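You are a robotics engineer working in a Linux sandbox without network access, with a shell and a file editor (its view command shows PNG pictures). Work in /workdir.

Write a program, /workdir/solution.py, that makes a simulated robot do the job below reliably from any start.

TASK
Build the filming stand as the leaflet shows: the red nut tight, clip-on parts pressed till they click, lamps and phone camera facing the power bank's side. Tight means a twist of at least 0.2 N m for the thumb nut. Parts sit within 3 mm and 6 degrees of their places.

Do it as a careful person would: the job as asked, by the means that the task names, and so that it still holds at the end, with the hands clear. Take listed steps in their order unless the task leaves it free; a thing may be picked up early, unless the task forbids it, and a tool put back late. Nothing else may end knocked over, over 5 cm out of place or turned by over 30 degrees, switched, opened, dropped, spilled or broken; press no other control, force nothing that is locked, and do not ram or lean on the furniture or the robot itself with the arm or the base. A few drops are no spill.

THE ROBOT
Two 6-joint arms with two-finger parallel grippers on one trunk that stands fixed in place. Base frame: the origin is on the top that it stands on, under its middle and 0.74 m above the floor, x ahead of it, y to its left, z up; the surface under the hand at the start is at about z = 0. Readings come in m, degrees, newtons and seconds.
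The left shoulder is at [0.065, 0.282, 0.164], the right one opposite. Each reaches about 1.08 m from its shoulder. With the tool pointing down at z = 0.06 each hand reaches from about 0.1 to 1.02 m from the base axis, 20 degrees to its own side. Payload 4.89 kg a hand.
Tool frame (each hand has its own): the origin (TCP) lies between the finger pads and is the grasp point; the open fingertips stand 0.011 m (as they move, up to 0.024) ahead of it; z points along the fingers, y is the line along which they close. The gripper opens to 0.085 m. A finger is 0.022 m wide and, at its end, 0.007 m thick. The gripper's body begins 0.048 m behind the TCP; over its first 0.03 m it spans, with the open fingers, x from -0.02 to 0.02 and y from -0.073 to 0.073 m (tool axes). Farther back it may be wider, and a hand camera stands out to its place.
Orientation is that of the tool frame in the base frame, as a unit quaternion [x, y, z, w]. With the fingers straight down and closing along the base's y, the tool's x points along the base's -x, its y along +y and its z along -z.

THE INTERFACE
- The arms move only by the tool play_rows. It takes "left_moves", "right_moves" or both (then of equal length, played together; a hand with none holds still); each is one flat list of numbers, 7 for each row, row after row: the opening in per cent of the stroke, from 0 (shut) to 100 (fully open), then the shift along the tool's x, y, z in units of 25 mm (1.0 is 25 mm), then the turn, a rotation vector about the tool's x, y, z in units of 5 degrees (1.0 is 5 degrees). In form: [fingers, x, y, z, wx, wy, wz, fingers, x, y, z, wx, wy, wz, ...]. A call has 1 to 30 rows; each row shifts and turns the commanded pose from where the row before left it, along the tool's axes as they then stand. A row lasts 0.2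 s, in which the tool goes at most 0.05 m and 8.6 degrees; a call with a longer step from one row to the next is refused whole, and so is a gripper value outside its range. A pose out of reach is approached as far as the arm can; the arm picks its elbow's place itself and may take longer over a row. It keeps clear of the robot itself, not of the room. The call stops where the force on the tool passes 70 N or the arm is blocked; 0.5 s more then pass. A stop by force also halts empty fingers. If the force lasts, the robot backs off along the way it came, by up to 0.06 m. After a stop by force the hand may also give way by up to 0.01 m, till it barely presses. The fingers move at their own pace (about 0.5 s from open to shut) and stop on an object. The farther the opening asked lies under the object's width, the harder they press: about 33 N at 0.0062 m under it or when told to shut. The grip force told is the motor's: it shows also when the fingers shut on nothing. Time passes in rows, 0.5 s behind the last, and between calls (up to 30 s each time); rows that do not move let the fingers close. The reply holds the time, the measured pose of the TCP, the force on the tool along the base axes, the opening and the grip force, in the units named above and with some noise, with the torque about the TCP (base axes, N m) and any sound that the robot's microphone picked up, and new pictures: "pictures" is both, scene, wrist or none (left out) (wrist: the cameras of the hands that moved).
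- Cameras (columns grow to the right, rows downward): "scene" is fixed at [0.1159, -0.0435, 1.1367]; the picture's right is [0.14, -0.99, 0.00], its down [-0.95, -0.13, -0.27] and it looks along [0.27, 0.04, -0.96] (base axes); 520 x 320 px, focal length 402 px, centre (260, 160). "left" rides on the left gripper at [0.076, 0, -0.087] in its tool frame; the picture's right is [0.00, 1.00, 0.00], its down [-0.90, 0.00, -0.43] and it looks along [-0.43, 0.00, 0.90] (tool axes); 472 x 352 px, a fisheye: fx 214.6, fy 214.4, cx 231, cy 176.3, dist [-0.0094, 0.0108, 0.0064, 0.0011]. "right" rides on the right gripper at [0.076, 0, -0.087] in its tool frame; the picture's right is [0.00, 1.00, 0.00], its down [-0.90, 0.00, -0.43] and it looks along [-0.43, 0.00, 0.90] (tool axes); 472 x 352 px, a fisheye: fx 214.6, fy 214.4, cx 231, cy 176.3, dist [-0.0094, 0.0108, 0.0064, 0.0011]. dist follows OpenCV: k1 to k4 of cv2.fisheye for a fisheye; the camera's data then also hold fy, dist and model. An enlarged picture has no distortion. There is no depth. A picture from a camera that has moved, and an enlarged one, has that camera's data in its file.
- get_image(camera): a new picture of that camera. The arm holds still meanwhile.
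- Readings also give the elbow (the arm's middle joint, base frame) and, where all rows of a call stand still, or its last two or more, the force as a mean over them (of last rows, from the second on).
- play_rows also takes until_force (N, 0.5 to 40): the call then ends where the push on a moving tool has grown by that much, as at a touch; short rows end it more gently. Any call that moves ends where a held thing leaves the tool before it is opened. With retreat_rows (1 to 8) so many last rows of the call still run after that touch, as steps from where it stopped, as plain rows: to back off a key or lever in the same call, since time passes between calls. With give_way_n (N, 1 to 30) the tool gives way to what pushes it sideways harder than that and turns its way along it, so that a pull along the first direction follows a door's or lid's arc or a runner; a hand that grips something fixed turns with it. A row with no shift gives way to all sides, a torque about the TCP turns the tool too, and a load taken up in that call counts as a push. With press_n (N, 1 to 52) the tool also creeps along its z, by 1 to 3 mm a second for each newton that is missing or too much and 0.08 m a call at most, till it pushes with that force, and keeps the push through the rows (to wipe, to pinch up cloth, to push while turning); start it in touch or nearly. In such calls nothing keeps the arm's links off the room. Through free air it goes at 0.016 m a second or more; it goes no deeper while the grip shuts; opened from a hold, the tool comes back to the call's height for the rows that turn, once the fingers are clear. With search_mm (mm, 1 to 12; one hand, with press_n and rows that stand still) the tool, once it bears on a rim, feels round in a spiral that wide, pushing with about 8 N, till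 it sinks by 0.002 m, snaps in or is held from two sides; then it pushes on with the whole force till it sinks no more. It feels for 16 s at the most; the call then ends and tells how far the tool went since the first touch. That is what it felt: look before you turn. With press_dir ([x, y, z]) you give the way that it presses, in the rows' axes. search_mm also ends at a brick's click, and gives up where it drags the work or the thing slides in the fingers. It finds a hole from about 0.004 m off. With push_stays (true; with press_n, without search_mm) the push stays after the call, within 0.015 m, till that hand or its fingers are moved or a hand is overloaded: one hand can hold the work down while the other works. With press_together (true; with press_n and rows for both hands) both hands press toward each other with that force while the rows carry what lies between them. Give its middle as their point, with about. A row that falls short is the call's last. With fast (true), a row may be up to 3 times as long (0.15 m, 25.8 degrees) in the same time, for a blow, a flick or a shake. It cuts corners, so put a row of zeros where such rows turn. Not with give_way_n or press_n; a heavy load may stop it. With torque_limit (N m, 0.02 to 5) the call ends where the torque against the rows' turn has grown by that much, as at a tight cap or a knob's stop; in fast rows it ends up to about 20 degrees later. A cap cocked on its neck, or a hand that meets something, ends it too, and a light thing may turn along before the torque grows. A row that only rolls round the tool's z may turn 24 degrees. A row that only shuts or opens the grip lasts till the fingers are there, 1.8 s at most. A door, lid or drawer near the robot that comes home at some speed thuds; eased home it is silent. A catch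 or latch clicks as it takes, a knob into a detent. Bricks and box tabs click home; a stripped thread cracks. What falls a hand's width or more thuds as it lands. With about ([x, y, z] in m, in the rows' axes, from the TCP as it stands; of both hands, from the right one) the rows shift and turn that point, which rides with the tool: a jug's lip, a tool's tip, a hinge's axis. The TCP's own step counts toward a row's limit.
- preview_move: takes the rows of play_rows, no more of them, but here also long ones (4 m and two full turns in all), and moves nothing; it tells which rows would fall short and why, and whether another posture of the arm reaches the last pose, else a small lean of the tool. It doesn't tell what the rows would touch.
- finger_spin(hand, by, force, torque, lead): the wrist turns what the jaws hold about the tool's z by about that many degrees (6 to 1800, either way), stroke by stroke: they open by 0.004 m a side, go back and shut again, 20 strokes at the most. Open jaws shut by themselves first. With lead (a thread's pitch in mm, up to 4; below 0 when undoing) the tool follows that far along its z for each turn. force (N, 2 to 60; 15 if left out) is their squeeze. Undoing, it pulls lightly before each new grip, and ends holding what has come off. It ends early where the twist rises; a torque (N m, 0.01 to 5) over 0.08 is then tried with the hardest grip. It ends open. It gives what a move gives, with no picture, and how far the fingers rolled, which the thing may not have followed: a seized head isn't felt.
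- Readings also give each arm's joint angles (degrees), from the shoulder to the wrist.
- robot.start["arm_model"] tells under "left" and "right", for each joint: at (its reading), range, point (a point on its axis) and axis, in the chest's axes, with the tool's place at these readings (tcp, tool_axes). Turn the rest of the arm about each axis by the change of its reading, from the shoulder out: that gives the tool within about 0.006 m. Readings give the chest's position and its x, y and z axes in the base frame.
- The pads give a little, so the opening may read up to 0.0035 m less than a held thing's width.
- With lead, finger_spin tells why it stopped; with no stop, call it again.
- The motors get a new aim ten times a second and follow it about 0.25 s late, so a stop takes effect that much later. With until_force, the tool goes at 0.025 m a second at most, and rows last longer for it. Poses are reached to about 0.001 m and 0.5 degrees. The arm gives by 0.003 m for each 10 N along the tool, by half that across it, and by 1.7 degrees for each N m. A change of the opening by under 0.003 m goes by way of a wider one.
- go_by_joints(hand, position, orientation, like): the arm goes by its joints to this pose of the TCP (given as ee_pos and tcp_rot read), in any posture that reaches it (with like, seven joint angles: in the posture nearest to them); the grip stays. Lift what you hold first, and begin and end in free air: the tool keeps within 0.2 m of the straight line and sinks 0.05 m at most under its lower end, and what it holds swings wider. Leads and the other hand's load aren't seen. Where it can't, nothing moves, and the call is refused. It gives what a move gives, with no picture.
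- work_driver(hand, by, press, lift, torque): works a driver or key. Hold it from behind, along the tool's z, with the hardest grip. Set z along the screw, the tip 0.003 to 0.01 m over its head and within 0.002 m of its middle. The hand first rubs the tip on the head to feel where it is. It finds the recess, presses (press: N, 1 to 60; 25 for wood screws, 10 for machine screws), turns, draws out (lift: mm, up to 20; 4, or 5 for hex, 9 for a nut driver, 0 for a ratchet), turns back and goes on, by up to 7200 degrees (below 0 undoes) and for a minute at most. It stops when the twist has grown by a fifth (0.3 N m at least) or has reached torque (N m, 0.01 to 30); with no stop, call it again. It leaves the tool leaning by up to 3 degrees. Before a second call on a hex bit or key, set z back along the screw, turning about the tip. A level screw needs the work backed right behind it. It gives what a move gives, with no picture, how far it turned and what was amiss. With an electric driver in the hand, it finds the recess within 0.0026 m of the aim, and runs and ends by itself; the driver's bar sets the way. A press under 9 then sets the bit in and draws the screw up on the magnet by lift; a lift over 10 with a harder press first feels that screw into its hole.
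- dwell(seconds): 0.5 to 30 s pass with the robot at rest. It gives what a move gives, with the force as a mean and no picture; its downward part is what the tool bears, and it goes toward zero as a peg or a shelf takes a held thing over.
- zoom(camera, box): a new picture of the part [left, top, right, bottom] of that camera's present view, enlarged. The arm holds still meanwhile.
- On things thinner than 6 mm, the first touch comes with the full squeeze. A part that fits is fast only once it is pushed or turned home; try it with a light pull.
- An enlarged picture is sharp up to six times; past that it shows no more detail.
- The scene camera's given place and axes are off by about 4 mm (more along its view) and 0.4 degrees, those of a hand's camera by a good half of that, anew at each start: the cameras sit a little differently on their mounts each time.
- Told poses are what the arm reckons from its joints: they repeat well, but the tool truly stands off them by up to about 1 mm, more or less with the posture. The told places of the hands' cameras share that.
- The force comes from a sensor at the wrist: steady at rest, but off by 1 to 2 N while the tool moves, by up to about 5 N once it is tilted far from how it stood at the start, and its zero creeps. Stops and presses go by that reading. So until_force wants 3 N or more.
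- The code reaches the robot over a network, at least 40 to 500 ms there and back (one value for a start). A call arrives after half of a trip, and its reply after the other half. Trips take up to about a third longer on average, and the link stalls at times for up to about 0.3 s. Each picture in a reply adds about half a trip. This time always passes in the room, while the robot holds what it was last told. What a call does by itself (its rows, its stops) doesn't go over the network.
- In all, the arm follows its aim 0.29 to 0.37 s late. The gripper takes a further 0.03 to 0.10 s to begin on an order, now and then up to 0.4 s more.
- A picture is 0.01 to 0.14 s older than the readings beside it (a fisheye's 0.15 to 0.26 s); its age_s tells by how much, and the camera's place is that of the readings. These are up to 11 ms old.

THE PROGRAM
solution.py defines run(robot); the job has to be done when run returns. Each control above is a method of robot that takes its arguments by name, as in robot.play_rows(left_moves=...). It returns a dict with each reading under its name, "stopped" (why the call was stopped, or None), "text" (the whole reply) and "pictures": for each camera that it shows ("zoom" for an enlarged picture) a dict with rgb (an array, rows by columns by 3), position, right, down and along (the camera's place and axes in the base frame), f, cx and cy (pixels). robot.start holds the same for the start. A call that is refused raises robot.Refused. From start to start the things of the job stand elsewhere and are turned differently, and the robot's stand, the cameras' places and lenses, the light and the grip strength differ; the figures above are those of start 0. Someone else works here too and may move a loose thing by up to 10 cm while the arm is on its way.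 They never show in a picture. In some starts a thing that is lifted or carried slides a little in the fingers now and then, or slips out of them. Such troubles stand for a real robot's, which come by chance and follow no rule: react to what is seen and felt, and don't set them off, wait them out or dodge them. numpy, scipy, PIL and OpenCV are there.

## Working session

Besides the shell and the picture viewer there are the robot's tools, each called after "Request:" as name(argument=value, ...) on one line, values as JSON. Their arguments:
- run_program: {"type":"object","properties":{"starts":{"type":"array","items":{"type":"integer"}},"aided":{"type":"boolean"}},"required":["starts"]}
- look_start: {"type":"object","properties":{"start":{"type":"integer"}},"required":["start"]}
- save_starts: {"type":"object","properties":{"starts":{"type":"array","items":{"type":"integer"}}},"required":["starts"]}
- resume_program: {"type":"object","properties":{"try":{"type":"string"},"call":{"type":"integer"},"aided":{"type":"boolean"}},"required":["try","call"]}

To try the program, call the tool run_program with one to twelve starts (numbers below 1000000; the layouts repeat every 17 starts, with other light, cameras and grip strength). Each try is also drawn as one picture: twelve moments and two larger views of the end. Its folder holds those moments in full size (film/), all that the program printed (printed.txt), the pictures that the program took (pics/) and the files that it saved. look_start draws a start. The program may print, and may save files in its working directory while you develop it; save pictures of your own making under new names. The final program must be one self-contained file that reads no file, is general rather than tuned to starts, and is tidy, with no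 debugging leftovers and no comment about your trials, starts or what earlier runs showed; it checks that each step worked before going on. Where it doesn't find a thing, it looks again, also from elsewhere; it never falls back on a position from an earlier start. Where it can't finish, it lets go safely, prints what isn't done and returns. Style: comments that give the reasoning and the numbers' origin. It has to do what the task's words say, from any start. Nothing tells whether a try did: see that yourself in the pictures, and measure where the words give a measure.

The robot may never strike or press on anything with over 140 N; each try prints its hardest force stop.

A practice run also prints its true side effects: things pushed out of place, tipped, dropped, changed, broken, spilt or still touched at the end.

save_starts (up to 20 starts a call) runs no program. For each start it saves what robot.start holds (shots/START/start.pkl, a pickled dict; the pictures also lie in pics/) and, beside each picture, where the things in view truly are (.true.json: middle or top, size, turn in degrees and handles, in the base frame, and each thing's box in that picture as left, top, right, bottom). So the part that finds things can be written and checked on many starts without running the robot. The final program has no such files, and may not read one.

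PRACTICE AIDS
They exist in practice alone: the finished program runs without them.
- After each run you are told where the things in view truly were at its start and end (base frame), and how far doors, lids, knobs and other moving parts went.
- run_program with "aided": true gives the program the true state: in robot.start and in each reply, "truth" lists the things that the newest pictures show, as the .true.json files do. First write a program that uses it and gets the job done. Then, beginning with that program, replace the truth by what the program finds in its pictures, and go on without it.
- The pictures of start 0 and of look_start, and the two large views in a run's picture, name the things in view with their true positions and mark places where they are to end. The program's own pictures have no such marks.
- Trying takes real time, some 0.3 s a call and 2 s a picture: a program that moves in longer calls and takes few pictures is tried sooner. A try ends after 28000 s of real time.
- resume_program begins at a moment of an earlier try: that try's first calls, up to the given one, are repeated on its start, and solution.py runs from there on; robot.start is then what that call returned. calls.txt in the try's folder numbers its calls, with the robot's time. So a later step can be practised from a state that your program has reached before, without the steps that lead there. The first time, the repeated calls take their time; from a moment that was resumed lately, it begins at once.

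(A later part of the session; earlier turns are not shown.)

```bash
cd /workdir; cat dev/p1_geom.py dev/p2_shape.py dev/p3_view.py
```

```text
import functools
import itertools

import cv2
import numpy as np
from scipy.spatial.distance import cdist
from scipy.spatial.transform import Rotation

MM = 0.001
DEG = np.pi / 180
HANDS = ("left", "right")


class Trouble(Exception):
    """A step did not work out; the text says what was seen or felt."""


class NoWay(Trouble):
    """No clear way was found."""


class Lost(Trouble):
    """A thing was looked for all over the table in vain."""


# ----------------------------------------------------------------------------
# Poses: 4 x 4 matrices
# ----------------------------------------------------------------------------

def pose(at=(0, 0, 0), turn=(0, 0, 0)):
    """The pose with this origin and this rotation vector."""
    T = np.eye(4)
    T[:3, :3] = cv2.Rodrigues(np.array(turn, float))[0]
    T[:3, 3] = at
    return T


def flat(x, y, z=0.0, yaw=0.0):
    return pose((x, y, z), (0, 0, yaw))


def inv(T):
    out = np.eye(4)
    out[:3, :3] = T[:3, :3].T
    out[:3, 3] = -T[:3, :3].T @ T[:3, 3]
    return out


def apply(T, points):
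    return np.asarray(points, float) @ T[:3, :3].T + T[:3, 3]


def moved(T, by):
    """T shifted along the base axes."""
    return pose(by) @ T


def raised(T, by):
    return moved(T, (0, 0, by))


def turned(T, yaw, about):
    """T turned about the vertical through a point of its own frame."""
    centre = apply(T, about)
    return pose(centre, (0, 0, yaw)) @ pose(-centre) @ T


def turn_of(T):
    return Rotation.from_matrix(T[:3, :3]).as_rotvec()


def yaw_of(T):
    return np.arctan2(T[1, 0], T[0, 0])


def lean_of(T):
    """The angle between a pose's z and the vertical."""
    return np.arccos(np.clip(T[2, 2], -1, 1))


def apart(A, B):
    """Distance and angle between two poses."""
    return np.linalg.norm(A[:3, 3] - B[:3, 3]), np.linalg.norm(turn_of(inv(A) @ B))


def between(A, B, s):
    T = A @ pose(turn=s * turn_of(inv(A) @ B))
    T[:3, 3] = (1 - s) * A[:3, 3] + s * B[:3, 3]
    return T


def unit(v):
    return v / np.maximum(np.linalg.norm(v, axis=-1, keepdims=True), 1e-12)


def tool_down(at, yaw=0.0, tilt=0.0):
    """A tool pose with the fingers down. At yaw 0 the camera is on the -x side;
    a tilt swings the fingers away from the camera, about the closing line."""
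    return pose(at, (0, 0, yaw)) @ pose(turn=(0, np.pi - tilt, 0))


# ----------------------------------------------------------------------------
# Shapes: unions of boxes and upright round solids, given in mm
# ----------------------------------------------------------------------------

def box(x0, x1, y0, y1, z0, z1, tint, bevel=0.6):
    return dict(lo=np.array([x0, y0, z0]) * MM, hi=np.array([x1, y1, z1]) * MM,
                tint=tint, bevel=bevel * MM, radii=None)


def disc(x, y, radius, z0, z1, tint, top=None):
    """A cylinder, or a cone's frustum if the top radius is given."""
    top = radius if top is None else top
    r = min(radius, top)
    solid = box(x - r, x + r, y - r, y + r, z0, z1, tint, 0)
    solid["radii"] = (radius * MM, top * MM)
    return solid


def dome(radius, z, tint):
    """Half a ball. Thin discs inside it stand in for its bulk; its only edge is its outline."""
    heights = radius * np.array([0, 0.1, 0.4, 0.65, 0.85, 0.98])
    discs = [dict(disc(0, 0, np.sqrt(radius ** 2 - top ** 2), z + low, z + top, tint), bevel=None)
             for low, top in zip(heights, heights[1:])]
    discs[0]["ball"] = radius * MM
    return discs


def frame(x, y, outer, inner, z0, z1, tint):
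    """Four walls round a rectangular hole; the sizes are half widths."""
    (ox, oy), (ix, iy) = outer, inner
    return [box(x - ox, x + ox, y - oy, y - iy, z0, z1, tint, 0.3),
            box(x - ox, x + ox, y + iy, y + oy, z0, z1, tint, 0.3),
            box(x - ox, x - ix, y - iy, y + iy, z0, z1, tint, 0.3),
            box(x + ix, x + ox, y - iy, y + iy, z0, z1, tint, 0.3)]


def bore(x, y, radius, z, up=1):
    """The rim of a round hole in a level face that looks up (1) or down (-1)."""
    return np.array([x, y, z]) * MM, radius * MM, up


class Shape:
    """What a thing hides, what it bumps into and which edges it shows."""

    def __init__(self, solids, bores=(), spacing=1.5):
        self.solids, self.bores, self.spacing = solids, bores, spacing * MM
        self.lo = np.array([s["lo"] for s in solids])
        self.hi = np.array([s["hi"] for s in solids])
        self.round = np.array([s["radii"] is not None for s in solids])
        self.mid, self.half = (self.lo + self.hi) / 2, (self.hi - self.lo) / 2
        self.low, self.high = self.lo.min(0), self.hi.max(0)
        self.centre = (self.low + self.high) / 2
        self.reach = np.linalg.norm(self.high - self.centre)
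        self.tints = np.array([s["tint"] for s in solids])
        self.sharp = None

    def distance(self, points):
        """Signed distance of points (own frame) from the surface."""
        d = points[:, None] - self.mid
        q = np.abs(d) - self.half
        if self.round.any():
            ring = np.hypot(d[:, self.round, 0], d[:, self.round, 1]) - self.half[self.round, 0]
            q[:, self.round, 0], q[:, self.round, 1] = ring, -1.0
        return (np.linalg.norm(np.maximum(q, 0), axis=2) + np.minimum(q.max(2), 0)).min(1)

    def first_hit(self, eye, points, shrink=0.25 * MM):
        """For each line from the eye to a point (own frame): the share of it that
        lies before the first solid (inf if it meets none), and that solid."""
        d = (points - eye)[:, None]
        d = np.where(np.abs(d) < 1e-9, 1e-9, d)
        a, b = (self.lo + shrink - eye) / d, (self.hi - shrink - eye) / d
        enter, leave = np.minimum(a, b), np.maximum(a, b)
        if self.round.any():
            o = (eye - self.mid[self.round])[:, :2]
            dd = (d[..., :2] ** 2).sum(2)
            near = -(d[..., :2] * o).sum(2) / dd
            room = near ** 2 - ((o ** 2).sum(1) - (self.half[self.round, 0] - shrink) ** 2) / dd
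            span = np.where(room > 0, np.sqrt(np.abs(room)), -1e3)
            enter[:, self.round, :2] = (near - span)[..., None]
            leave[:, self.round, :2] = (near + span)[..., None]
        enter, leave = enter.max(2), leave.min(2)
        enter = np.where((enter < leave) & (leave > 0), enter, np.inf)
        return enter.min(1), enter.argmin(1)

    def hides(self, eye, points, shrink=0.25 * MM):
        return self.first_hit(eye, points, shrink)[0] < 1

    def _sharp_edges(self):
        """Points on the outward edges, each with its two faces' normals and its bevel."""
        rows = []
        for s in self.solids:
            mid, half = (s["lo"] + s["hi"]) / 2, (s["hi"] - s["lo"]) / 2
            if s["radii"] is None:
                for k, a, b in itertools.product(range(3), (-1, 1), (-1, 1)):
                    along, n1, n2 = np.eye(3)[k], a * np.eye(3)[k - 1], b * np.eye(3)[k - 2]
                    count = int(2 * half[k] / self.spacing)
                    for t in (np.arange(count) - (count - 1) / 2) * self.spacing:
                        rows.append([*(mid + (n1 + n2) * half + t * along), *n1, *n2, s["bevel"]])
            elif s["bevel"] is not None:
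                for radius, up in zip(s["radii"], (-1, 1)):
                    for n in self._circle(radius):
                        rows.append([*(mid + radius * n + (0, 0, up * half[2])), *n, 0, 0, up, 0])
        rows = np.array(rows)
        # An edge is real where the three quarters round it are empty.
        p, n1, n2 = rows[:, :3], rows[:, 3:6], rows[:, 6:9]
        step = 0.2 * MM
        real = np.all([self.distance(p + step * (a * n1 + b * n2)) > 0
                       for a, b in ((1, 1), (1, -1), (-1, 1))], axis=0)
        rims = [[*(mid + radius * n), *-n, 0, 0, up, 0]
                for mid, radius, up in self.bores for n in self._circle(radius)]
        return np.vstack([rows[real]] + rims)

    def _circle(self, radius):
        angles = np.linspace(0, 2 * np.pi, max(8, int(2 * np.pi * radius / self.spacing)), endpoint=False)
        return np.stack([np.cos(angles), np.sin(angles), 0 * angles], axis=1)

    def edges(self, eye):
        """The edge points seen from the eye (own frame): places, tangents and
        whether each is an outline rather than a crease between two seen faces."""
        if self.sharp is None:
            self.sharp = self._sharp_edges()
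        p, n1, n2, bevel = np.split(self.sharp, [3, 6, 9], axis=1)
        sight = unit(eye - p)
        c1, c2 = (sight * n1).sum(1, keepdims=True), (sight * n2).sum(1, keepdims=True)
        outline = c1 * c2 < 0
        # On a rounded edge the outline lies where the sight line grazes it.
        graze = unit(np.abs(c2) * n1 + np.abs(c1) * n2)
        p = p + bevel * (np.where(outline, graze, unit(n1 + n2)) - n1 - n2)
        probe = self.sharp[:, :3] + 0.1 * MM * (n1 + n2)
        facing = np.maximum(c1, c2)[:, 0] > 0.03
        found = [(p[facing], np.cross(n1, n2)[facing], outline[facing, 0], probe[facing])]
        for s in self.solids:
            off = eye - (*(s["lo"] + s["hi"])[:2] / 2, s["lo"][2])
            if "ball" in s:
                radius, towards = s["ball"], unit(off)
                sine, across = radius / np.linalg.norm(off), unit(np.cross(off, (0.01, 0, 1)))
                n = sine * towards + np.sqrt(1 - sine ** 2) * self._circle(radius) @ [across, np.cross(towards, across), towards]
                n = n[n[:, 2] > 0]
                q = eye - off + radius * n
                found.append((q, unit(np.cross(towards, n)), np.ones(len(n), bool), q + 0.1 * MM * n))
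            if s["radii"] is None or s["bevel"] is None:
                continue
            (r0, r1), height = s["radii"], s["hi"][2] - s["lo"][2]
            cosine = (r0 + (r1 - r0) * off[2] / height) / max(np.hypot(off[0], off[1]), 1e-9)
            count = int(height / self.spacing)
            if abs(cosine) >= 1 or not count:
                continue
            share = ((np.arange(count) + 0.5) / count)[:, None]
            for way in (-1, 1):
                angle = np.arctan2(off[1], off[0]) + way * np.arccos(cosine)
                n = np.array([np.cos(angle), np.sin(angle), 0])
                line = (r1 - r0) * n + (0, 0, height)
                q = eye - off + r0 * n + share * line
                found.append((q, np.tile(unit(line), (count, 1)), np.ones(count, bool), q + 0.1 * MM * n))
        p, tangent, outline, probe = (np.concatenate(column) for column in zip(*found))
        seen = ~self.hides(eye, probe, shrink=0.0)
        return p[seen], tangent[seen], outline[seen]

    def skin(self, spacing):
        """Points spread over the surface."""
        points = []
        for s in self.solids:
            axes = [np.linspace(a, b, max(2, int((b - a) / spacing) + 2)) for a, b in zip(s["lo"], s["hi"])]
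            grid = np.stack(np.meshgrid(*axes), -1).reshape(-1, 3)
            grid = grid[((grid == s["lo"]) | (grid == s["hi"])).any(1)]
            if s["radii"] is not None:
                mid = (s["lo"] + s["hi"])[:2] / 2
                d = grid[:, :2] - mid
                grid[:, :2] = mid + unit(d) * np.abs(d).max(1, keepdims=True)
            points.append(grid)
        points = np.vstack(points)
        return points[self.distance(points) > -0.1 * MM]


# ----------------------------------------------------------------------------
# Pictures, and fitting a shape's edges to them
# ----------------------------------------------------------------------------

def camera_pose(picture):
    axes = np.array([picture["right"], picture["down"], picture["along"]]).T
    return pose(picture["position"], Rotation.from_matrix(axes).as_rotvec())


class View:
    """One enlarged (hence undistorted) picture with its camera."""

    def __init__(self, picture, T, screens):
        self.rgb, self.T, self.eye = picture["rgb"], T, T[:3, 3]
        self.f = picture["f"]
        self.centre = np.array([picture["cx"], picture["cy"]]) - 0.5
        self.size = np.array(self.rgb.shape[1::-1])
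        # (shape, pose) pairs of the robot that may stand in the way
        self.screens = screens
        # The gamma lifts the creases of the near-black parts out of the grain.
        self.soft = cv2.GaussianBlur((self.rgb.astype(np.float32) / 255) ** 0.6, (0, 0), 0.8)

    def project(self, points):
        local = apply(inv(self.T), points)
        return local[..., :2] / np.maximum(local[..., 2:], 1e-3) * self.f + self.centre

    def inside(self, pixels, border=2):
        return ((pixels > border) & (pixels < self.size - 1 - border)).all(-1)

    def blocked(self, points, others=()):
        """Which points the robot or the other things hide."""
        return hidden(self.eye, points, self.screens + list(others), 1.0 * MM)

    def ground(self):
        """For every fourth pixel, where its ray meets the table's plane, and
        whether that is a spot of the table which the robot doesn't hide."""
        columns, rows = np.meshgrid(*[np.arange(1.5, n, 4) for n in self.size])
        local = (np.stack([columns, rows], -1).reshape(-1, 2) - self.centre) / self.f
        rays = np.column_stack([local, np.ones(len(local))]) @ self.T[:3, :3].T
        points = self.eye + rays * self.eye[2] / np.maximum(-rays[:, 2:], 0.05)
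        free = (points[:, 0] > -0.1) & (points[:, 0] < 0.85) & (abs(points[:, 1]) < 0.63)
        free[free] = ~hidden(self.eye, points[free], self.screens, 4 * MM)
        return points, free.reshape(rows.shape)

    def open_table(self, others):
        """A picture that is 1 where neither the robot nor these things cover the table."""
        points, free = self.ground
        free = free & ~hidden(self.eye, points, others, 4 * MM).reshape(free.shape)
        return cv2.resize(free.astype(np.float32), tuple(self.size), interpolation=cv2.INTER_NEAREST)

    def tints(self):
        """For each tint, a picture of how surely (0 to 255) a pixel has it.

        Exposure and colour cast change from picture to picture, so colours are
        taken relative to the pale table, the brighter half of what is seen of it."""
        rgb = cv2.GaussianBlur(self.rgb.astype(np.float32), (0, 0), 0.8)
        free = self.ground[1]
        table = rgb[2::4, 2::4][free] if free.mean() > 0.05 else rgb[2::4, 2::4].reshape(-1, 3)
        table = np.median(table[table.min(1) >= np.median(table.min(1))], axis=0)
        level = np.log(rgb / (table + 1) + 0.06)
        red, green, blue = level.transpose(2, 0, 1)
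        chroma = (red - blue) + 1j * (2 * green - red - blue)
        strength = np.abs(chroma)
        # Shadows reach down to 0.6 of the table's brightness, the dark parts up to 0.45.
        dim = ramp(level.max(2), -0.45, -0.72)
        tints = {name: ramp(strength, *span) * ramp(np.abs(np.angle(chroma / np.exp(1j * hue * DEG))) / DEG, 2 * wide, wide)
                 for name, (hue, wide, span) in HUES.items()}
        tints["dark"] = dim * ramp(strength, 0.38, 0.22)
        tints["ink"] = np.maximum(dim, ramp(strength, 0.15, 0.3))
        tints["pale"] = 1 - tints["ink"]
        # Bare metal mirrors the table; only its fine edges give it away.
        slope = np.hypot(*np.gradient(self.soft.mean(2)))
        slope = ramp(slope - cv2.blur(slope, (9, 9)), 0.001, 0.005)
        slope[cv2.dilate(cv2.erode(tints["ink"], np.ones((5, 5))), np.ones((11, 11))) > 0.6] = 0
        tints["metal"] = ramp(cv2.GaussianBlur(slope, (0, 0), 0.005 * self.f / self.eye[2]), 0, 0.2)
        return {name: (255 * value).astype(np.uint8) for name, value in tints.items()}


# Hue (degrees), its spread, and the strengths over which a colour comes to count,
# in the plane of log(R/B) and log(G^2/RB)
HUES = {"red": (-37, 12, (0.35, 0.7)), "orange": (11, 7, (0.7, 0.95)), "wood": (7, 10, (0.22, 0.38)),
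        "yellow": (33, 8, (0.35, 0.65)), "green": (95, 20, (0.25, 0.5)), "blue": (188, 15, (0.12, 0.25)),
        "purple": (252, 18, (0.18, 0.36))}


def ramp(value, none, full):
    return np.clip((value - none) / (full - none), 0, 1)


def hidden(eye, points, things, margin):
    """Which points lie behind any of these (shape, pose) pairs, grown by the margin."""
    behind = np.zeros(len(points), bool)
    sight = unit(points - eye)
    for shape, T in things:
        to = apply(T, shape.centre) - eye
        near = ~behind & (to @ to - (sight @ to) ** 2 < (shape.reach + 2 * margin) ** 2)
        if near.any():
            back = inv(T)
            behind[near] = shape.hides(apply(back, eye), apply(back, points[near]), -margin)
    return behind


def sample(image, pixels):
    """Bilinear values of an image at an array of pixel places."""
    flat_pixels = np.clip(pixels.reshape(-1, 2), -10, 4000).astype(np.float32)
    count = len(flat_pixels)
    padded = np.zeros((count // 512 + 1, 512, 2), np.float32)
    padded.reshape(-1, 2)[:count] = flat_pixels
    values = cv2.remap(image, padded, None, cv2.INTER_LINEAR, borderMode=cv2.BORDER_REPLICATE)
    return values.reshape(-1, *image.shape[2:])[:count].reshape(*pixels.shape[:-1], *image.shape[2:])


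class Trace:
    """A shape's visible edge points in one view, and how strong an edge the
    picture shows at each distance across them."""

    def __init__(self, view, shape, T, others, span):
        self.view = view
        local, tangent, outline = shape.edges(apply(inv(T), view.eye))
        points = apply(T, local)
        pixels = view.project(points)
        along = view.project(points + MM * tangent @ T[:3, :3].T) - pixels
        self.scale = view.f / np.linalg.norm(apply(T, shape.centre) - view.eye)  # pixels per m
        length = np.linalg.norm(along, axis=1) / (self.scale * MM)
        keep = view.inside(pixels) & (length > 0.3)
        self.framed = int(keep.sum())
        keep[keep] = ~view.blocked(points[keep], others)
        self.local, self.points, self.pixels = local[keep], points[keep], pixels[keep]
        self.outline = outline[keep]
        along = unit(along[keep])
        self.normal = along[:, ::-1] * (1, -1)
        # Foreshortened edges and creases say less than outlines seen square on.
        self.weight = np.minimum(length[keep], 1) * np.where(self.outline, 1.0, 0.5)
        self.radius = int(np.clip(span * self.scale, 3, 90)) + 1
        across = np.arange(-self.radius - 1, self.radius + 2)[None, :, None] * self.normal[:, None]
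        run = min(2.0, 0.6 * MM * self.scale)
        profile = sum(sample(view.soft, (self.pixels + k * run * along)[:, None] + across)
                      for k in (-1, 0, 1)) / 3
        self.slope = np.linalg.norm(profile[:, 2:] - profile[:, :-2], axis=2) / 2

    def pull(self, motions):
        """Pixels across each edge for a unit of each motion (6-vectors: shift, turn about the origin)."""
        columns = [self.view.project(self.points + 1e-4 * (m[:3] + np.cross(m[3:], self.points))) - self.pixels
                   for m in motions]
        return np.stack([(c * self.normal).sum(1) / 1e-4 for c in columns], axis=1)

    def merit(self):
        """0 to 1 at each distance: a clear edge counts no more than a fair one, and
        only near the crest of its slope, so that a soft shadow counts little."""
        floor = np.median(self.slope, axis=1, keepdims=True) if self.radius > 8 else 0.0
        crest = cv2.dilate(self.slope, np.ones((1, 5), np.uint8))
        rise = np.maximum(self.slope - floor, 0)
        return rise / (rise + FAIR_EDGE) * (self.slope / (crest + 1e-9)) ** 2

    def nearest(self, width):
        """The distance to the most likely edge about each point, and its merit."""
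        s = self.slope
        crest = np.zeros(s.shape, bool)
        crest[:, 1:-1] = (s[:, 1:-1] >= s[:, :-2]) & (s[:, 1:-1] > s[:, 2:])
        offsets = np.arange(-self.radius, self.radius + 1)
        k = np.clip((crest * np.sqrt(s) * np.exp(-0.5 * (offsets / width) ** 2)).argmax(1), 1, len(offsets) - 2)
        rows = np.arange(len(s))
        a, b, c = s[rows, k - 1], s[rows, k], s[rows, k + 1]
        shift = np.clip(0.5 * (a - c) / np.minimum(a - 2 * b + c, -1e-9), -0.5, 0.5)
        return offsets[k] + shift, crest[rows, k] * b ** 2 / (b ** 2 + FAIR_EDGE ** 2)


# The grain's slope is about 0.004 of full scale a pixel, a faint crease's 0.015.
FAIR_EDGE = 0.012


def freedoms(axes, **spans):
    """Motions along (x, y, z) and about (rx, ry, rz) the axes of a pose, each
    with how far it is searched."""
    motions = []
    for name in spans:
        axis = axes[:3, "xyz".index(name[-1])]
        motions.append([*axis, 0, 0, 0] if len(name) == 1 else [*np.cross(axes[:3, 3], axis), *axis])
    return np.array(motions), np.array(list(spans.values()), float)


def nudge(T, motion, pivot):
    """T after a motion, taken as a true turn about the pivot."""
    shift = motion[:3] + np.cross(motion[3:], pivot)
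    return pose(pivot + shift, motion[3:]) @ pose(-pivot) @ T


class Fit:
    """The pose at which a shape's edges lie on those of the pictures.

    The first three freedoms are searched on a grid, then all are refined by
    robust least squares. score is the share of the outline that lies on an edge;
    support the same for just those edges that fix the first or else the second
    freedom (a bar that is off lengthwise still has its long edges right); seen
    the share of the shape's edge points that were in plain view."""

    def __init__(self, shape, T, views, free, others=(), searched=3):
        self.shape, self.T, self.views, self.others = shape, T, views, others
        self.motions, self.spans = free
        self.gone = np.zeros(len(self.spans))
        corners = apply(T, list(itertools.product(*zip(shape.low, shape.high))))
        # How far a unit of each motion moves the shape's farthest corner
        self.lever = np.array([np.linalg.norm(m[:3] + np.cross(m[3:], corners), axis=1).max()
                               for m in self.motions])
        self.score = self.support = self.seen = 0.0
        self.traces = []
        spans = self.spans[:searched]
        while (spans * self.lever[:searched]).max(initial=0) > 1.2 * MM:
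            spans = self._search(spans)
        for width in (1.2, 0.8, 0.5, 0.4):
            self._refine(width * MM)

    def _trace(self, span):
        traces = [Trace(view, self.shape, self.T, self.others, span) for view in self.views]
        self.traces = [t for t in traces if len(t.points) > 5]
        return self.traces

    def _step(self, amounts):
        self.gone += amounts
        self.T = nudge(self.T, amounts @ self.motions, apply(self.T, self.shape.centre))

    def _search(self, spans):
        count = len(spans)
        lengths = spans * self.lever[:count]
        cell = max(lengths.max() / 7, 0.4 * MM)
        axes = [np.linspace(-s, s, 2 * int(np.ceil(n / cell)) + 1) for s, n in zip(spans, lengths)]
        grid = np.stack(np.meshgrid(*axes), -1).reshape(-1, count)
        total = -0.02 * (((grid + self.gone[:count]) / self.spans[:count]) ** 2).mean(1)
        traces = self._trace(np.linalg.norm(lengths))
        for trace in traces:
            blur = max(0.6 * cell * trace.scale, 0.7)
            merit = cv2.dilate(trace.merit(), np.ones((1, 2 * int(blur * 0.7) + 1), np.uint8))
            merit = cv2.GaussianBlur(merit, (2 * int(2 * blur) + 1, 1), 0.6 * blur)
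            rows = np.arange(0, len(merit), len(merit) // 250 + 1)
            at = np.rint(grid @ trace.pull(self.motions[:count])[rows].T).astype(int) + trace.radius
            hits = merit[rows, np.clip(at, 0, 2 * trace.radius)]
            total += hits @ trace.weight[rows] / trace.weight[rows].sum() / len(traces)
        self._step(np.pad(grid[total.argmax()], (0, len(self.spans) - count)))
        return np.minimum(spans, 2.0 * cell / self.lever[:count])

    def _refine(self, width):
        # The spans serve as a weak prior, which holds what the pictures can't tell.
        stiff = np.diag(1 / self.spans ** 2)
        rows, gaps, weights, widths = [], [], [], []
        for trace in self._trace(3 * width):
            tolerance = max(width * trace.scale, 0.9)
            trace.gap, trace.sure = trace.nearest(tolerance)
            rows.append(trace.pull(self.motions) / trace.scale)
            gaps.append(trace.gap / trace.scale)
            weights.append(trace.sure * trace.weight)
            widths.append(np.full(len(trace.gap), tolerance / trace.scale))
        if not rows:
            self.score = self.support = self.seen = 0.0
            return
        J, gap, weight, width = (np.concatenate(c) for c in (rows, gaps, weights, widths))
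        step = np.zeros(len(self.spans))
        for _ in range(4):
            # Neighbouring points share their errors, so each counts as good to 3 widths only.
            w = weight / (1 + ((gap - J @ step) / width) ** 2) ** 2 / (3 * width) ** 2
            normal = J.T @ (w[:, None] * J) + stiff
            step = np.linalg.solve(normal, J.T @ (w * gap) - stiff @ self.gone)
        self._step(step)
        self.doubt = np.sqrt(np.diag(np.linalg.inv(normal)))
        full = np.concatenate([t.weight for t in self.traces])
        on_edge = weight * np.exp(-0.5 * ((gap - J @ step) / width) ** 2)
        self.score = float(on_edge.sum() / full.sum())
        self.support = float((on_edge @ J[:, :2] ** 2 / (full @ J[:, :2] ** 2)).min())
        self.seen = max(len(t.points) / len(self.shape.edges(apply(inv(self.T), t.view.eye))[0])
                        for t in self.traces)
```

```bash
cd /workdir; cat dev/p4_kin.py dev/p5_parts.py
```

```text
# ----------------------------------------------------------------------------
# The arm's kinematics and its outline
# ----------------------------------------------------------------------------

class Linkage:
    """Closed-form kinematics of one arm, elbow up, with the lengths that the
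    robot's arm model gives. The left arm is the right one's mirror image."""

    def __init__(self, start, hand):
        model = start["arm_model"][hand]
        point = np.array(model["point"])
        across = np.array(model["axis"][1])
        self.mirror = np.array([1.0, -1.0 if hand == "left" else 1.0, 1.0])
        self.base = point[0] + start["chest position"]

        def in_plane(v):
            return np.linalg.norm(v - (v @ across) * across)

        self.upper = in_plane(point[3] - point[1])
        self.fore = in_plane(point[4] - point[3])
        self.offset = abs((point[5] - point[0]) @ across)
        self.wrist = abs((point[6] - point[5]) @ model["axis"][5])
        self.tool = abs((np.array(model["tcp"]) - point[5]) @ model["axis"][6])
        self.limits = np.delete(np.array(model["range"]), 2, axis=0) * DEG

    def joints(self, T):
        """The six joint angles for a tool pose, or None where it is out of reach."""
        x, z = T[:3, 0] * self.mirror, T[:3, 2] * self.mirror
        w = (T[:3, 3] - self.base) * self.mirror - self.tool * z
        radius = np.hypot(w[0], w[1])
        # Within 2 cm of the dead cylinder round the base the first joint races.
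        if radius < self.offset + 0.02:
            return None
        swing = np.arctan2(w[1], w[0]) - np.arcsin(self.offset / radius)
        out = np.array([np.cos(swing), np.sin(swing), 0])
        side = np.array([-out[1], out[0], 0])
        z_out, z_side = z @ out, z @ side
        pitch = np.arctan2(-z_out, -z[2])
        link = np.cos(pitch) * out - np.array([0, 0, np.sin(pitch)])
        r, h = w @ out - self.wrist * np.cos(pitch), w[2] + self.wrist * np.sin(pitch)
        bend = (r * r + h * h - self.upper ** 2 - self.fore ** 2) / (2 * self.upper * self.fore)
        if abs(bend) > 0.98 or abs(z_side) > 0.95:
            return None
        elbow = np.arccos(bend)
        lift = np.arctan2(r, h) - np.arctan2(self.fore * np.sin(elbow), self.upper + self.fore * bend)
        roll = np.arctan2(-np.cross(link, x) @ z, -link @ x)
        q = np.array([swing, lift, elbow, lift + elbow - pitch, np.arccos(z_side), roll])
        inside = (q > self.limits[:, 0] + 3 * DEG) & (q < self.limits[:, 1] - 3 * DEG)
        return q if inside.all() else None

    def forward(self, q):
        """The tool pose and the links as capsules (end, end, radius). The radii
        are those of the arm's housings as the scene camera shows them."""
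        up = np.array([0, 0, 1.0])
        out = np.array([np.cos(q[0]), np.sin(q[0]), 0])
        side = np.array([-out[1], out[0], 0])
        elbow = self.upper * (np.sin(q[1]) * out + np.cos(q[1]) * up)
        wrist = elbow + self.fore * (np.sin(q[1] + q[2]) * out + np.cos(q[1] + q[2]) * up)
        pitch = q[1] + q[2] - q[3]
        link = np.cos(pitch) * out - np.sin(pitch) * up
        z = np.cos(q[4]) * side - np.sin(q[4]) * (np.sin(pitch) * out + np.cos(pitch) * up)
        x = -np.cos(q[5]) * link - np.sin(q[5]) * np.cross(z, link)
        knuckle = wrist + self.offset * side
        centre = knuckle + self.wrist * link
        ends = np.array([
            (-0.15 * up, 0.02 * up), (0.04 * side, 0.158 * side),
            (0.138 * side, elbow + 0.138 * side), (elbow + 0.02 * side, elbow + 0.15 * side),
            (elbow + 0.007 * side, wrist + 0.007 * side), (wrist - 0.013 * side, knuckle),
            (knuckle - 0.015 * link, centre), (centre - 0.02 * z, centre + 0.1 * z)])
        radii = np.array([0.064, 0.062, 0.052, 0.06, 0.042, 0.043, 0.043, 0.043])
        T = np.eye(4)
        x, z = x * self.mirror, z * self.mirror
        T[:3, :3] = np.array([x, np.cross(z, x), z]).T
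        T[:3, 3] = (centre + self.tool * z * self.mirror) * self.mirror + self.base
        return T, ends * self.mirror + self.base, radii


# ----------------------------------------------------------------------------
# The kit. Sizes are in mm, measured in close-ups of the parts. Each part's frame
# has z up from its underside and its front (the power bank's side) towards -y.
# ----------------------------------------------------------------------------

def both_sides(x0, x1, *rest):
    return [box(-x1, -x0, *rest), box(x0, x1, *rest)]


SHAPES = {
    "foot": Shape([box(-85, 85, -68, 68, 0, 16, "dark", 1.0)]
                  + frame(0, 30, (16.7, 16.7), (10.6, 10.6), 16, 40, "dark")
                  + frame(0, -36, (51, 27), (47.1, 23.2), 16, 23, "dark"), spacing=2.5),
    "power bank": Shape([box(-46, 46, -22, 22, 0, 22, "yellow", 2.0), box(-29, 29, -3.5, 3.5, 21, 22.05, "dark")]),
    "column": Shape([box(-18, 18, -18, 18, 106, 110, "metal", 0.4), box(-6.9, 6.9, -6.9, 6.9, 110, 117.5, "metal", 1.2),
                     disc(0, 0, 3.8, 117.5, 126.3, "pale"), disc(0, 0, 3.8, 126.3, 128, "pale", 2.7),
                     box(-10, 10, -10, 10, 0, 106, "pale", 0.8)]),
    "bar": Shape(both_sides(7.3, 150, -28, 28, 0, 8, "dark", 0.4)
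                 + [box(-7.3, 7.3, -28, 6.7, 0, 8, "dark", 0.4), box(-7.3, 7.3, 21.3, 28, 0, 8, "dark", 0.4),
                    box(-20, 20, -20, -14, 8, 18, "pale", 1.2), disc(60, 15, 4, 8, 19, "pale")]
                 + both_sides(114, 130, -2, 6, 8, 18, "pale", 1.2), spacing=2.0),
    "nut": Shape([disc(0, 0, 13.15, 0, 10.8, "red")], [bore(0, 0, 4.1, 10.8), bore(0, 0, 4.1, 0, -1)], 1.0),
    "cradle": Shape([box(-36, 36, -10, 10, 0, 15, "dark"), box(-36, 36, -10, -4.3, 15, 31, "dark"),
                     box(-36, 36, 4.3, 10, 15, 31, "dark")]),
    "microphone": Shape([disc(0, 0, 12.8, 0, 12.6, "dark"), disc(0, 0, 7.85, 12.6, 56, "pale"),
                         disc(0, 0, 7.95, 56, 73, "dark"), disc(0, 0, 7.95, 73, 75, "dark", 6)], spacing=1.2),
    "lamp": Shape([box(-17, 17, -13, 13, 0, 12, "dark"), box(-27, 27, -13, 13, 12, 66, "dark"),
                   box(-27, 27, -20.6, -13, 12, 16.5, "dark"), box(-23, 23, -13.05, -12, 17, 63, "pale")]
                  + both_sides(23.7, 27, -17.2, -13, 16.5, 60.3, "dark")
                  + both_sides(19.1, 27, -20.6, -17.2, 16.5, 60.3, "dark")),
    "windshield": Shape([disc(0, 0, 15.9, 0, 24, "green")] + dome(15.9, 24, "green"), [bore(0, 0, 9, 0, -1)], 1.2),
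    "blue filter": Shape([box(-23, 23, -1.5, 1.5, 0, 68, "blue", 0.5)]),
    "orange filter": Shape([box(-23, 23, -1.5, 1.5, 0, 68, "orange", 0.5)]),
    "phone": Shape([box(-68, 68, -4, 4, 0, 66, "purple", 1.5), box(-57, -31, -4.05, -3, 45, 57, "dark"),
                    box(-63, 63, 3, 4.05, 5, 61, "dark")]),
    "block": Shape([box(-120, 120, -50, 50, 0, 10, "wood")]
                   + frame(-35, 29, (75, 11), (68.7, 4.8), 10, 26, "wood")
                   + frame(-79.5, -31, (30.5, 8), (24, 2.3), 10, 26, "wood")
                   + frame(2.5, -31, (30.5, 8), (24, 2.3), 10, 26, "wood")
                   + frame(91.5, 0, (19, 19), (11, 11), 10, 28, "wood"), spacing=3.0),
    "bar rest": Shape(both_sides(84, 96, -35, 35, 0, 12, "wood") + [box(-84, 84, -6, 6, 0, 6, "wood")], spacing=2.0),
    # The leaflet leans; the two finished stands printed at its foot serve to find it.
    "leaflet": Shape([box(25, 179, 36, 62, -3, 0.3, "ink", 0), box(59, 145, 10, 74, -3, 0.3, "ink", 0),
                      box(-141, -60, 52, 72, -3, 0.05, "ink"), box(-125, -80, 15, 29, -3, 0.05, "ink"),
                      box(-210, 210, 0, 322, -3, 0, "pale"), box(-200, 200, 30, 310, -20, -3, "pale")], spacing=4.0),
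}

# How things stand at the start, where that isn't simply upright on the table. The block's
# floor is 10 mm up. The bar lies on its 12 mm high rest, or with one edge on it.
ON_BLOCK = flat(0, 0, 0.01)
RESTS = {"leaflet": [pose(turn=(55 * DEG, 0, 0))], "column": [np.eye(4), ON_BLOCK],
         "phone": [ON_BLOCK], "blue filter": [ON_BLOCK], "orange filter": [ON_BLOCK],
         "bar": [flat(0, 0, 0.011)] + [pose((0, 0, 0.008), (roll * DEG, 0, 0)) for roll in (-15, 15)]}

# Left and right are as the leaflet shows them, from the power bank's side.
NAMES = [name for name in SHAPES if name != "lamp"] + ["left lamp", "right lamp"]

# The robot's middle post with its plate, and the pole that leans back from it
POST = [(Shape([disc(0, 0, 48, 0, 90, "dark"), box(-115, 75, -28, 28, 88, 112, "dark")]), np.eye(4)),
        (Shape([disc(0, 0, 18, 0, 950, "dark")]), pose((-0.004, 0, 0.1), (0, -13.2 * DEG, 0)))]

STROKE = 0.085


def fingertip(opening):
    """How far the fingertips stand ahead of the TCP: 11 mm when open, more as
    the 57.5 mm links, 37 mm out and 44 mm forward when open, swing in."""
    out = 0.037 - (STROKE - opening) / 2
    return 0.011 + np.sqrt(0.0575 ** 2 - out ** 2) - 0.044


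@functools.cache
def gripper(width):
    """The gripper at an opening in whole mm (tool frame, from pictures by the
    other hand): its shape, and points on it to test for collisions."""
    y, tip = width / 2, fingertip(width * MM) / MM
    finger = [(11, y, y + 7.5, tip - 37.5, tip), (8, y + 7.5, y + 13.5, tip - 38, tip - 6),
              (15, y + 1, y + 22, tip - 52, tip - 37.5), (12, y + 18, y + 33, tip - 60, tip - 42),
              (12, (y + 18 + 52) / 2, (y + 33 + 69) / 2, -72, tip - 56), (12, 42, 69, -92, -64),
              (20, (y + 7) / 2, max(y + 10, 21), -66, tip - 50)]
    fingers = [box(-x, x, *sorted((way * a, way * b)), z0, z1, "dark")
               for x, a, b, z0, z1 in finger for way in (-1, 1)]
    body = [box(-20, 20, -24, 24, -66, -48, "dark"), box(-20, 20, -42, 42, -97, -66, "dark"),
            disc(0, 0, 38, -165, -95, "dark"), box(-56, -30, -15, 15, -123, -82, "dark")]
    camera = [box(38, 70, -5, 5, -126, -100, "dark"), box(62, 100, -15, 15, -118, -82, "dark")]
    points = np.vstack([Shape(fingers[:4]).skin(0.005), Shape(fingers[4:] + body + camera).skin(0.014)])
    return Shape(fingers + body), points


class Thing:
    """Something on the table. T is where it was last seen or put, missing whether
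    it has to be looked for, host the thing that it is mounted on."""

    def __init__(self, name):
        self.name = name
        self.kind = "lamp" if name.endswith("lamp") else name
        self.shape = SHAPES[self.kind]
        self.skin = self.shape.skin(0.006)
        self.T = self.host = None
        self.missing = True

    @property
    def points(self):
        return apply(self.T, self.skin)

    @property
    def centre(self):
        return apply(self.T, self.shape.centre)
```

```bash
cd /workdir; cat dev/p6_arm.py
```

```text
# ----------------------------------------------------------------------------
# Moving one arm
# ----------------------------------------------------------------------------

class Arm:
    """One arm: its readings, what it holds, and its moves."""

    def __init__(self, robot, hand):
        self.robot, self.hand = robot, hand
        self.linkage = Linkage(robot.start, hand)
        self.order = STROKE    # the commanded opening
        self.load = None       # the Thing in the fingers
        self.hold = None       # its pose in the tool frame
        self.width = 0.0       # the opening at which it was gripped
        self.sounds = []       # all that was heard during this arm's moves
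        self.read(robot.start)
        self.aim = self.T      # the commanded pose, as far as it is known

    def read(self, reply):
        self.reply = reply
        self.T = pose(reply[self.hand + "_ee_pos"],
                      Rotation.from_quat(reply[self.hand + "_tcp_rot"]).as_rotvec())
        self.opening = reply[self.hand + "_opening"]
        self.force = np.array(reply[self.hand + "_wrist_force"])
        self.q = np.delete(reply[self.hand + "_joint angles"], 2) * DEG
        self.twist = np.array(reply[self.hand + "_torque"]) @ -self.T[:3, 2]  # against a turn about the fingers
        self.sounds += str(reply.get("heard", "")).replace(",", " ").split()
        if self.load:
            self.load.T = self.T @ self.hold

    def rows(self, poses):
        """Rows that lead from the commanded pose through these poses."""
        rows, at = [], self.aim
        for T in poses:
            step = inv(at) @ T
            rows.append([100 * self.order / STROKE, *step[:3, 3] / 0.025, *turn_of(step) / (5 * DEG)])
            at = T
        return rows

    def play(self, rows, **options):
        moves = {self.hand + "_moves": [float(v) for row in rows for v in row]}
        self.read(self.robot.play_rows(**moves, **options))
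        self.check_load()
        return self.reply

    def check_load(self):
        # Fingers that were told to shut go on shutting once the part is gone.
        gone = "left the" in (self.reply["stopped"] or "")
        if self.load and (gone or self.opening < max(self.width - 0.004, 0.4 * self.width)):
            thing, self.load, self.aim = self.load, None, self.T
            thing.missing = True
            raise Trouble(f"the {thing.name} slipped out of the fingers")

    def follow(self, poses, step=0.04, settle=2, **options):
        """Go through the poses along straight lines. Still rows at the end let the
        arm, which lags by 0.3 s, come to rest. Returns why it stopped, if it did."""
        path, at = [], self.aim
        for T in poses:
            distance, angle = apart(at, T)
            count = max(1, int(np.ceil(max(distance / step, angle / (8 * DEG)))))
            path += [between(at, T, k / count) for k in range(1, count + 1)]
            at = T
        far = apart(self.aim, at)[0] > 0.02 or len(path) > 5
        path += [at] * settle
        while path:
            # The arm lags, so a call that ends in mid-path would leave a wrong reading.
            stopped = self.play(self.rows(path[:30]), **options)["stopped"]
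            self.aim, path = path[:30][-1], path[30:]
            if stopped:
                self.aim = self.T
                return stopped
        if far:
            self.come_to_rest()
            self.aim = self.T
        return None

    def come_to_rest(self):
        """Wait till the arm, which creeps up to its aim for a second or so, stands still."""
        for _ in range(4):
            before = self.T
            self.play(self.rows([self.aim]))
            if apart(before, self.T)[0] < 0.3 * MM:
                return

    def go(self, poses, step=0.04, settle=2):
        """A move through free air, which has to arrive."""
        stopped = self.follow(poses, step, settle)
        distance, angle = apart(self.T, poses[-1])
        if stopped or distance > 0.008 or angle > 4 * DEG:
            self.aim = self.T
            raise Trouble(f"the {self.hand} arm fell short by {distance / MM:.0f} mm ({stopped})")

    def home_in(self, goal, point, tolerance):
        """Bring a point of the tool frame over its place at the goal. The joints
        stick on steps under 1 mm, so each correction goes by way of a small hop."""
        self.go([goal], step=0.01, settle=1)
        for _ in range(6):
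            error = apply(goal, point) - apply(self.T, point)
            if np.hypot(*error[:2]) < tolerance:
                return
            target = moved(self.aim, 0.6 * error)
            self.follow([moved(target, (0.0015, 0.0015, 0.003)), target], settle=2)

    def push(self, depth, force):
        """Sink by up to this depth, till the force grows by so much; the push then
        eases off. At 5 mm a second, the arm's lag adds no more than 5 N to it."""
        return self.follow([raised(self.aim, -depth)], step=MM, until_force=force)

    def roll(self, angle, step, lead=0.0, **options):
        """Turn about the fingers in steps of this size, advancing by the lead for each turn."""
        angles = np.linspace(0, angle, int(np.ceil(abs(angle) / step)) + 1)[1:]
        poses = [self.aim @ flat(0, 0, lead * a / (2 * np.pi), a) for a in angles]
        stopped = self.play(self.rows(poses + poses[-1:] * 2), **options)["stopped"]
        self.aim = self.T if stopped else poses[-1]
        return stopped

    def feel_in(self):
        """From a touch on the rim, let the robot feel round for the hole."""
        self.play(self.rows([self.aim] * 2), press_n=8, search_mm=4, press_dir=[float(v) for v in -self.T[2, :3]])
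        self.aim = self.T

    def set_fingers(self, opening):
        self.order = float(np.clip(opening, 0, STROKE))
        self.play(self.rows([self.aim]))

    def reaches(self, poses):
        """Whether the robot itself sees no hindrance on a path (30 rows at most)."""
        picks = np.unique(np.linspace(0, len(poses) - 1, 30).round().astype(int))
        moves = [float(v) for row in self.rows([poses[k] for k in picks]) for v in row]
        return "fall short" not in self.robot.preview_move(**{self.hand + "_moves": moves})["text"]


# ----------------------------------------------------------------------------
# Keeping clear: of the things, the table, the post and the other arm
# ----------------------------------------------------------------------------

LINK_GAP = 0.008    # kept round the links, whose outline is known to about 5 mm
TRAVEL_GAP = 0.018  # kept round the gripper and its load in transit, where corners are cut
ARM_GAP = 0.015     # kept between the arms
# How many balls stand for each link: base, shoulder, upper arm, elbow, forearm, three of the wrist
BALLS = (4, 4, 12, 4, 13, 6, 5, 5)
LINK_OF_BALL = np.repeat(np.arange(len(BALLS)), BALLS)
SHARE_OF_BALL = np.concatenate([np.linspace(0, 1, n) for n in BALLS])[:, None]


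def ball_gap(a, b):
    """The least gap between two sets of balls (rows of x, y, z, radius)."""
    return (cdist(a[:, :3], b[:, :3]) - a[:, 3:] - b[:, 3]).min()


class Posture:
    """An arm with its tool at a pose: balls along the links, and points on the
    gripper and on its load. q is None where the pose is out of reach."""

    def __init__(self, arm, T, opening, load=None, hold=None, q=None):
        self.T = T
        self.q = arm.linkage.joints(T) if q is None else q
        if self.q is None:
            return
        _, ends, radii = arm.linkage.forward(self.q)
        ends = ends[LINK_OF_BALL]
        self.links = np.column_stack([ends[:, 0] + SHARE_OF_BALL * (ends[:, 1] - ends[:, 0]), radii[LINK_OF_BALL]])
        self.hand = apply(T, gripper(round(opening / MM))[1])
        self.cargo = apply(T @ hold, load.skin) if load else np.zeros((0, 3))
        points = np.vstack([self.hand[::7], self.cargo[::7]])
        self.tool = np.column_stack([points, np.full(len(points), 0.006)])
        self.balls = np.vstack([self.links, self.tool])


def shape_gap(shape, T, points, radii=0.0, within=0.05):
    """The least gap between a shape and points or balls; no more than 'within' is told."""
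    local = apply(inv(T), points)
    radii = np.broadcast_to(radii, len(points))
    near = (np.abs(local - shape.centre) - (shape.high - shape.centre)).max(1) - radii < within
    return min(within, (shape.distance(local[near]) - radii[near]).min()) if near.any() else within


class Room:
    """Both arms and all things, and ways for an arm to go between them."""

    def __init__(self, robot):
        self.robot = robot
        self.arms = {hand: Arm(robot, hand) for hand in HANDS}
        self.things = {name: Thing(name) for name in NAMES}
        # The shoulders hang low enough to sweep the column over, so they swing no
        # farther out than they stood until it has been looked for.
        self.least_swing = {arm: arm.q[0] - 2 * DEG for arm in self.arms.values()}

    def other(self, arm):
        return self.arms["left" if arm.hand == "right" else "right"]

    def around(self, *skip):
        """(shape, pose) of each thing whose place is known, but for these."""
        return [(t.shape, t.T) for t in self.things.values() if not t.missing and t not in skip]

    def standing(self, *skip):
        return self.around(*skip, *(arm.load for arm in self.arms.values()))

    def shift(self, thing, T):
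        """Note a thing's new pose; what is mounted on it goes with it."""
        for other in self.things.values():
            if other.host is thing:
                self.shift(other, T @ inv(thing.T) @ other.T)
        thing.T, thing.missing = T, False

    def posture(self, arm, T=None):
        """The arm as it stands, or with its tool at T."""
        opening = arm.width if arm.load else max(arm.opening, arm.order)
        if T is None:
            return Posture(arm, arm.T, opening, arm.load, arm.hold, arm.q)
        return Posture(arm, T, opening, arm.load, arm.hold)

    def gap(self, arm, posture, things, cargo=True):
        """The gap round the gripper (and its load, if that counts); negative where
        it or a link would touch anything but the other arm's moving links."""
        if posture.q is None or posture.q[0] < self.least_swing.get(arm, -np.pi):
            return -1.0
        links = posture.links
        moving, wrist = links[LINK_OF_BALL > 0], links[LINK_OF_BALL > 4]
        base = self.other(arm).linkage.base
        other_base = np.array([[base[0], base[1], z, 0.066] for z in (0, 0.06, 0.12, 0.18)])
        fixed = np.vstack([links[LINK_OF_BALL < 3], other_base])
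        # The wall stands behind the leaflet, and other furniture beyond the table's ends.
        reach = posture.balls
        if (min(ball_gap(np.vstack([wrist, posture.tool]), fixed), (moving[:, 2] - moving[:, 3]).min()) < LINK_GAP
                or ball_gap(posture.tool, links[LINK_OF_BALL == 4]) < 0
                or (reach[:, 0] + reach[:, 3]).max() > 0.76 or (abs(reach[:, 1]) + reach[:, 3]).max() > 0.78):
            return -1.0
        points = np.vstack([posture.hand, posture.cargo]) if cargo else posture.hand
        least = min(0.05, points[:, 2].min())
        # The shoulder touches things about 2 cm before its housing seems to.
        radii = moving[:, 3] + 0.022 * (LINK_OF_BALL[LINK_OF_BALL > 0] == 1)
        for shape, T in things + POST:
            to = apply(T, shape.centre)
            if (np.linalg.norm(moving[:, :3] - to, axis=1) - radii).min() < shape.reach + LINK_GAP:
                need = LINK_GAP if shape.high[2] + T[2, 3] > 0.085 else 0.0
                left = shape_gap(shape, T, moving[:, :3], radii, LINK_GAP)
                # An arm that stands closer than that already may still move away.
                if left < need and left < shape_gap(shape, T, self.posture(arm).links[LINK_OF_BALL > 0, :3], radii) - MM:
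                    return -1.0
            if np.linalg.norm(to - posture.T[:3, 3]) < shape.reach + 0.25:
                least = min(least, shape_gap(shape, T, points, within=least))
                if least <= 0:
                    return -1.0
        return least

    def sweep(self, arm, start, end):
        """Poses from start to end with the joints turning evenly, which keeps them
        within their ranges and bows the path round the arm's base."""
        a, b = arm.linkage.joints(start), arm.linkage.joints(end)
        if a is None or b is None:
            return None
        count = int(max(apart(start, end)[0] / 0.03, np.abs(b - a).max() / (7 * DEG))) + 1
        poses = []
        for s in np.linspace(0, 1, count + 1):
            T = arm.linkage.forward(a + s * (b - a))[0]
            T[2, 3] = (1 - s) * start[2, 3] + s * end[2, 3]
            poses.append(T)
        return poses

    def routes(self, arm, goal):
        """Clear paths to the goal, each with the poses at which it was checked. First come
        those that go up, across and down, the lowest first; then roundabout ones."""
        start, things, dice = arm.T, self.standing(), np.random.default_rng(1)
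        ends = [self.posture(arm), self.posture(arm, goal)]
        if self.gap(arm, ends[1], things) < 0.5 * MM:
            return
        # Someone may have moved a loose part, so the way leads over all of them.
        floor = 0.022 + max([0.07] + [self.things[name].shape.high[2] for name in STEPS if not self.things[name].host])
        lows = [p.T[2, 3] + floor - np.vstack([p.hand, p.cargo])[:, 2].min() for p in ends]
        if apart(start, goal)[0] < 0.04:
            lows = [min(start[2, 3], goal[2, 3])] * 2

        def climb(T, height, slant):
            """Straight up or, by the slant's share, back along the fingers."""
            way = (0, 0, 1 - slant) - slant * T[:3, 2]
            return [moved(T, way * dz / max(way[2], 0.4)) for dz in np.linspace(0, max(height - T[2, 3], 0), 6)[1:]]

        def clear(poses, need):
            return all(self.gap(arm, self.posture(arm, T), things) >= need for T in poses)

        def roundabout():
            roll = np.interp(dice.random(), (0, 1), (ends[0].q[5], ends[1].q[5]))
            via = self.pose_by_base(arm, *dice.uniform((0, 0.25, 0.25), (70 * DEG, 0.55, 0.5)), roll)
            return np.add(lows, dice.exponential(0.05, 2)), dice.integers(0, 3, 2) / 2, [via]

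        plain = [((height, height), (0, 0), []) for height in np.arange(max(lows), 0.56, 0.03)]
        for heights, slants, vias in plain + [roundabout() for _ in range(60)]:
            up, down = climb(start, heights[0], slants[0]), climb(goal, heights[1], slants[1])[::-1] + [goal]
            stops = up[-1:] + vias + down[:1]
            legs = [self.sweep(arm, a, b) for a, b in zip(stops, stops[1:])]
            if None in legs:
                continue
            across = sum(legs, [])
            if clear(up[-1:] + down[:1] + across[::2], TRAVEL_GAP) and clear(up + down, 0.5 * MM):
                # A repeated pose is a still row, which keeps the corner from being cut.
                yield up[-1:] * 2 + across[1:] + down[:1] + [goal], up + across + down

    @staticmethod
    def pose_by_base(arm, swing, out, height, roll):
        """The tool pointing down, with the arm swung inwards and its wrist rolled so far."""
        link = arm.linkage
        local = apply(flat(0, 0, 0, swing), (out, link.offset, 0)) * link.mirror
        return tool_down((*(link.base + local)[:2], height), (swing - roll) * link.mirror[1])

    def parks(self, arm, balls):
        """Poses at which the arm is out of the way of these balls, the roomiest first."""
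        roll, things, found = np.clip(arm.q[5], -160 * DEG, 160 * DEG), self.standing(), []
        for height, out, swing in itertools.product((0.45, 0.65), (0.4, 0.26), (-20, 0, -45, 20, 45, 70)):
            posture = self.posture(arm, self.pose_by_base(arm, swing * DEG, out, height, roll))
            if self.gap(arm, posture, things) > TRAVEL_GAP:
                found.append((min(ball_gap(posture.balls, balls), 0.07), posture.T))
        return [T for gap, T in sorted(found, key=lambda pair: -pair[0]) if gap > ARM_GAP + 0.01]

    def has_room(self, arm, postures):
        """Whether the other arm could stand clear of these postures."""
        other, balls = self.other(arm), np.vstack([p.balls for p in postures])
        return ball_gap(self.posture(other).balls, balls) > ARM_GAP + 0.01 or bool(self.parks(other, balls))

    def make_way(self, arm, poses, need=ARM_GAP):
        """Park the other arm if it is in the way of the tool at these poses; False if it can't be."""
        other, postures = self.other(arm), [self.posture(arm, T) for T in poses]
        here = self.posture(arm).balls
        balls = np.vstack([p.balls for p in postures if p.q is not None])
        if ball_gap(self.posture(other).balls, balls) > need:
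            return True
        for park in self.parks(other, np.vstack([balls, here]))[:3]:
            for path, checked in itertools.islice(self.routes(other, park), 3):
                if all(ball_gap(self.posture(other, T).balls, here) > ARM_GAP for T in checked) and other.reaches(path):
                    other.go(path)
                    return True
        return False

    def travel(self, arm, goal, then=()):
        """Take the tool to the goal. 'then' holds the poses that come after it,
        for which the other arm has to make way as well."""
        other, then = self.other(arm), list(then)
        for retreat in (False, True):
            # Where the arms block each other, this one first draws back to its own side.
            if retreat and not self.park(arm):
                break
            for k, (path, checked) in zip(range(24), self.routes(arm, goal)):
                poses = checked[::2] + [goal] + then
                if k in (0, 6):
                    free = self.make_way(arm, poses)
                else:
                    balls = self.posture(other).balls
                    free = all(p.q is None or ball_gap(p.balls, balls) > ARM_GAP for p in (self.posture(arm, T) for T in poses))
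                if free and arm.reaches(path + then):
                    arm.go(path, step=0.035 if arm.load else 0.045)
                    return
        raise NoWay(f"the {arm.hand} arm finds no clear way to {np.round(goal[:3, 3], 2)}")

    def park(self, arm):
        """Take the arm up to its own side, past the other one; False if there is no way."""
        balls = self.posture(self.other(arm)).balls
        for park in self.parks(arm, balls)[:3]:
            for path, checked in self.routes(arm, park):
                if all(ball_gap(self.posture(arm, T).balls, balls) > ARM_GAP for T in checked) and arm.reaches(path):
                    arm.go(path, step=0.035)
                    return True
        return False
```

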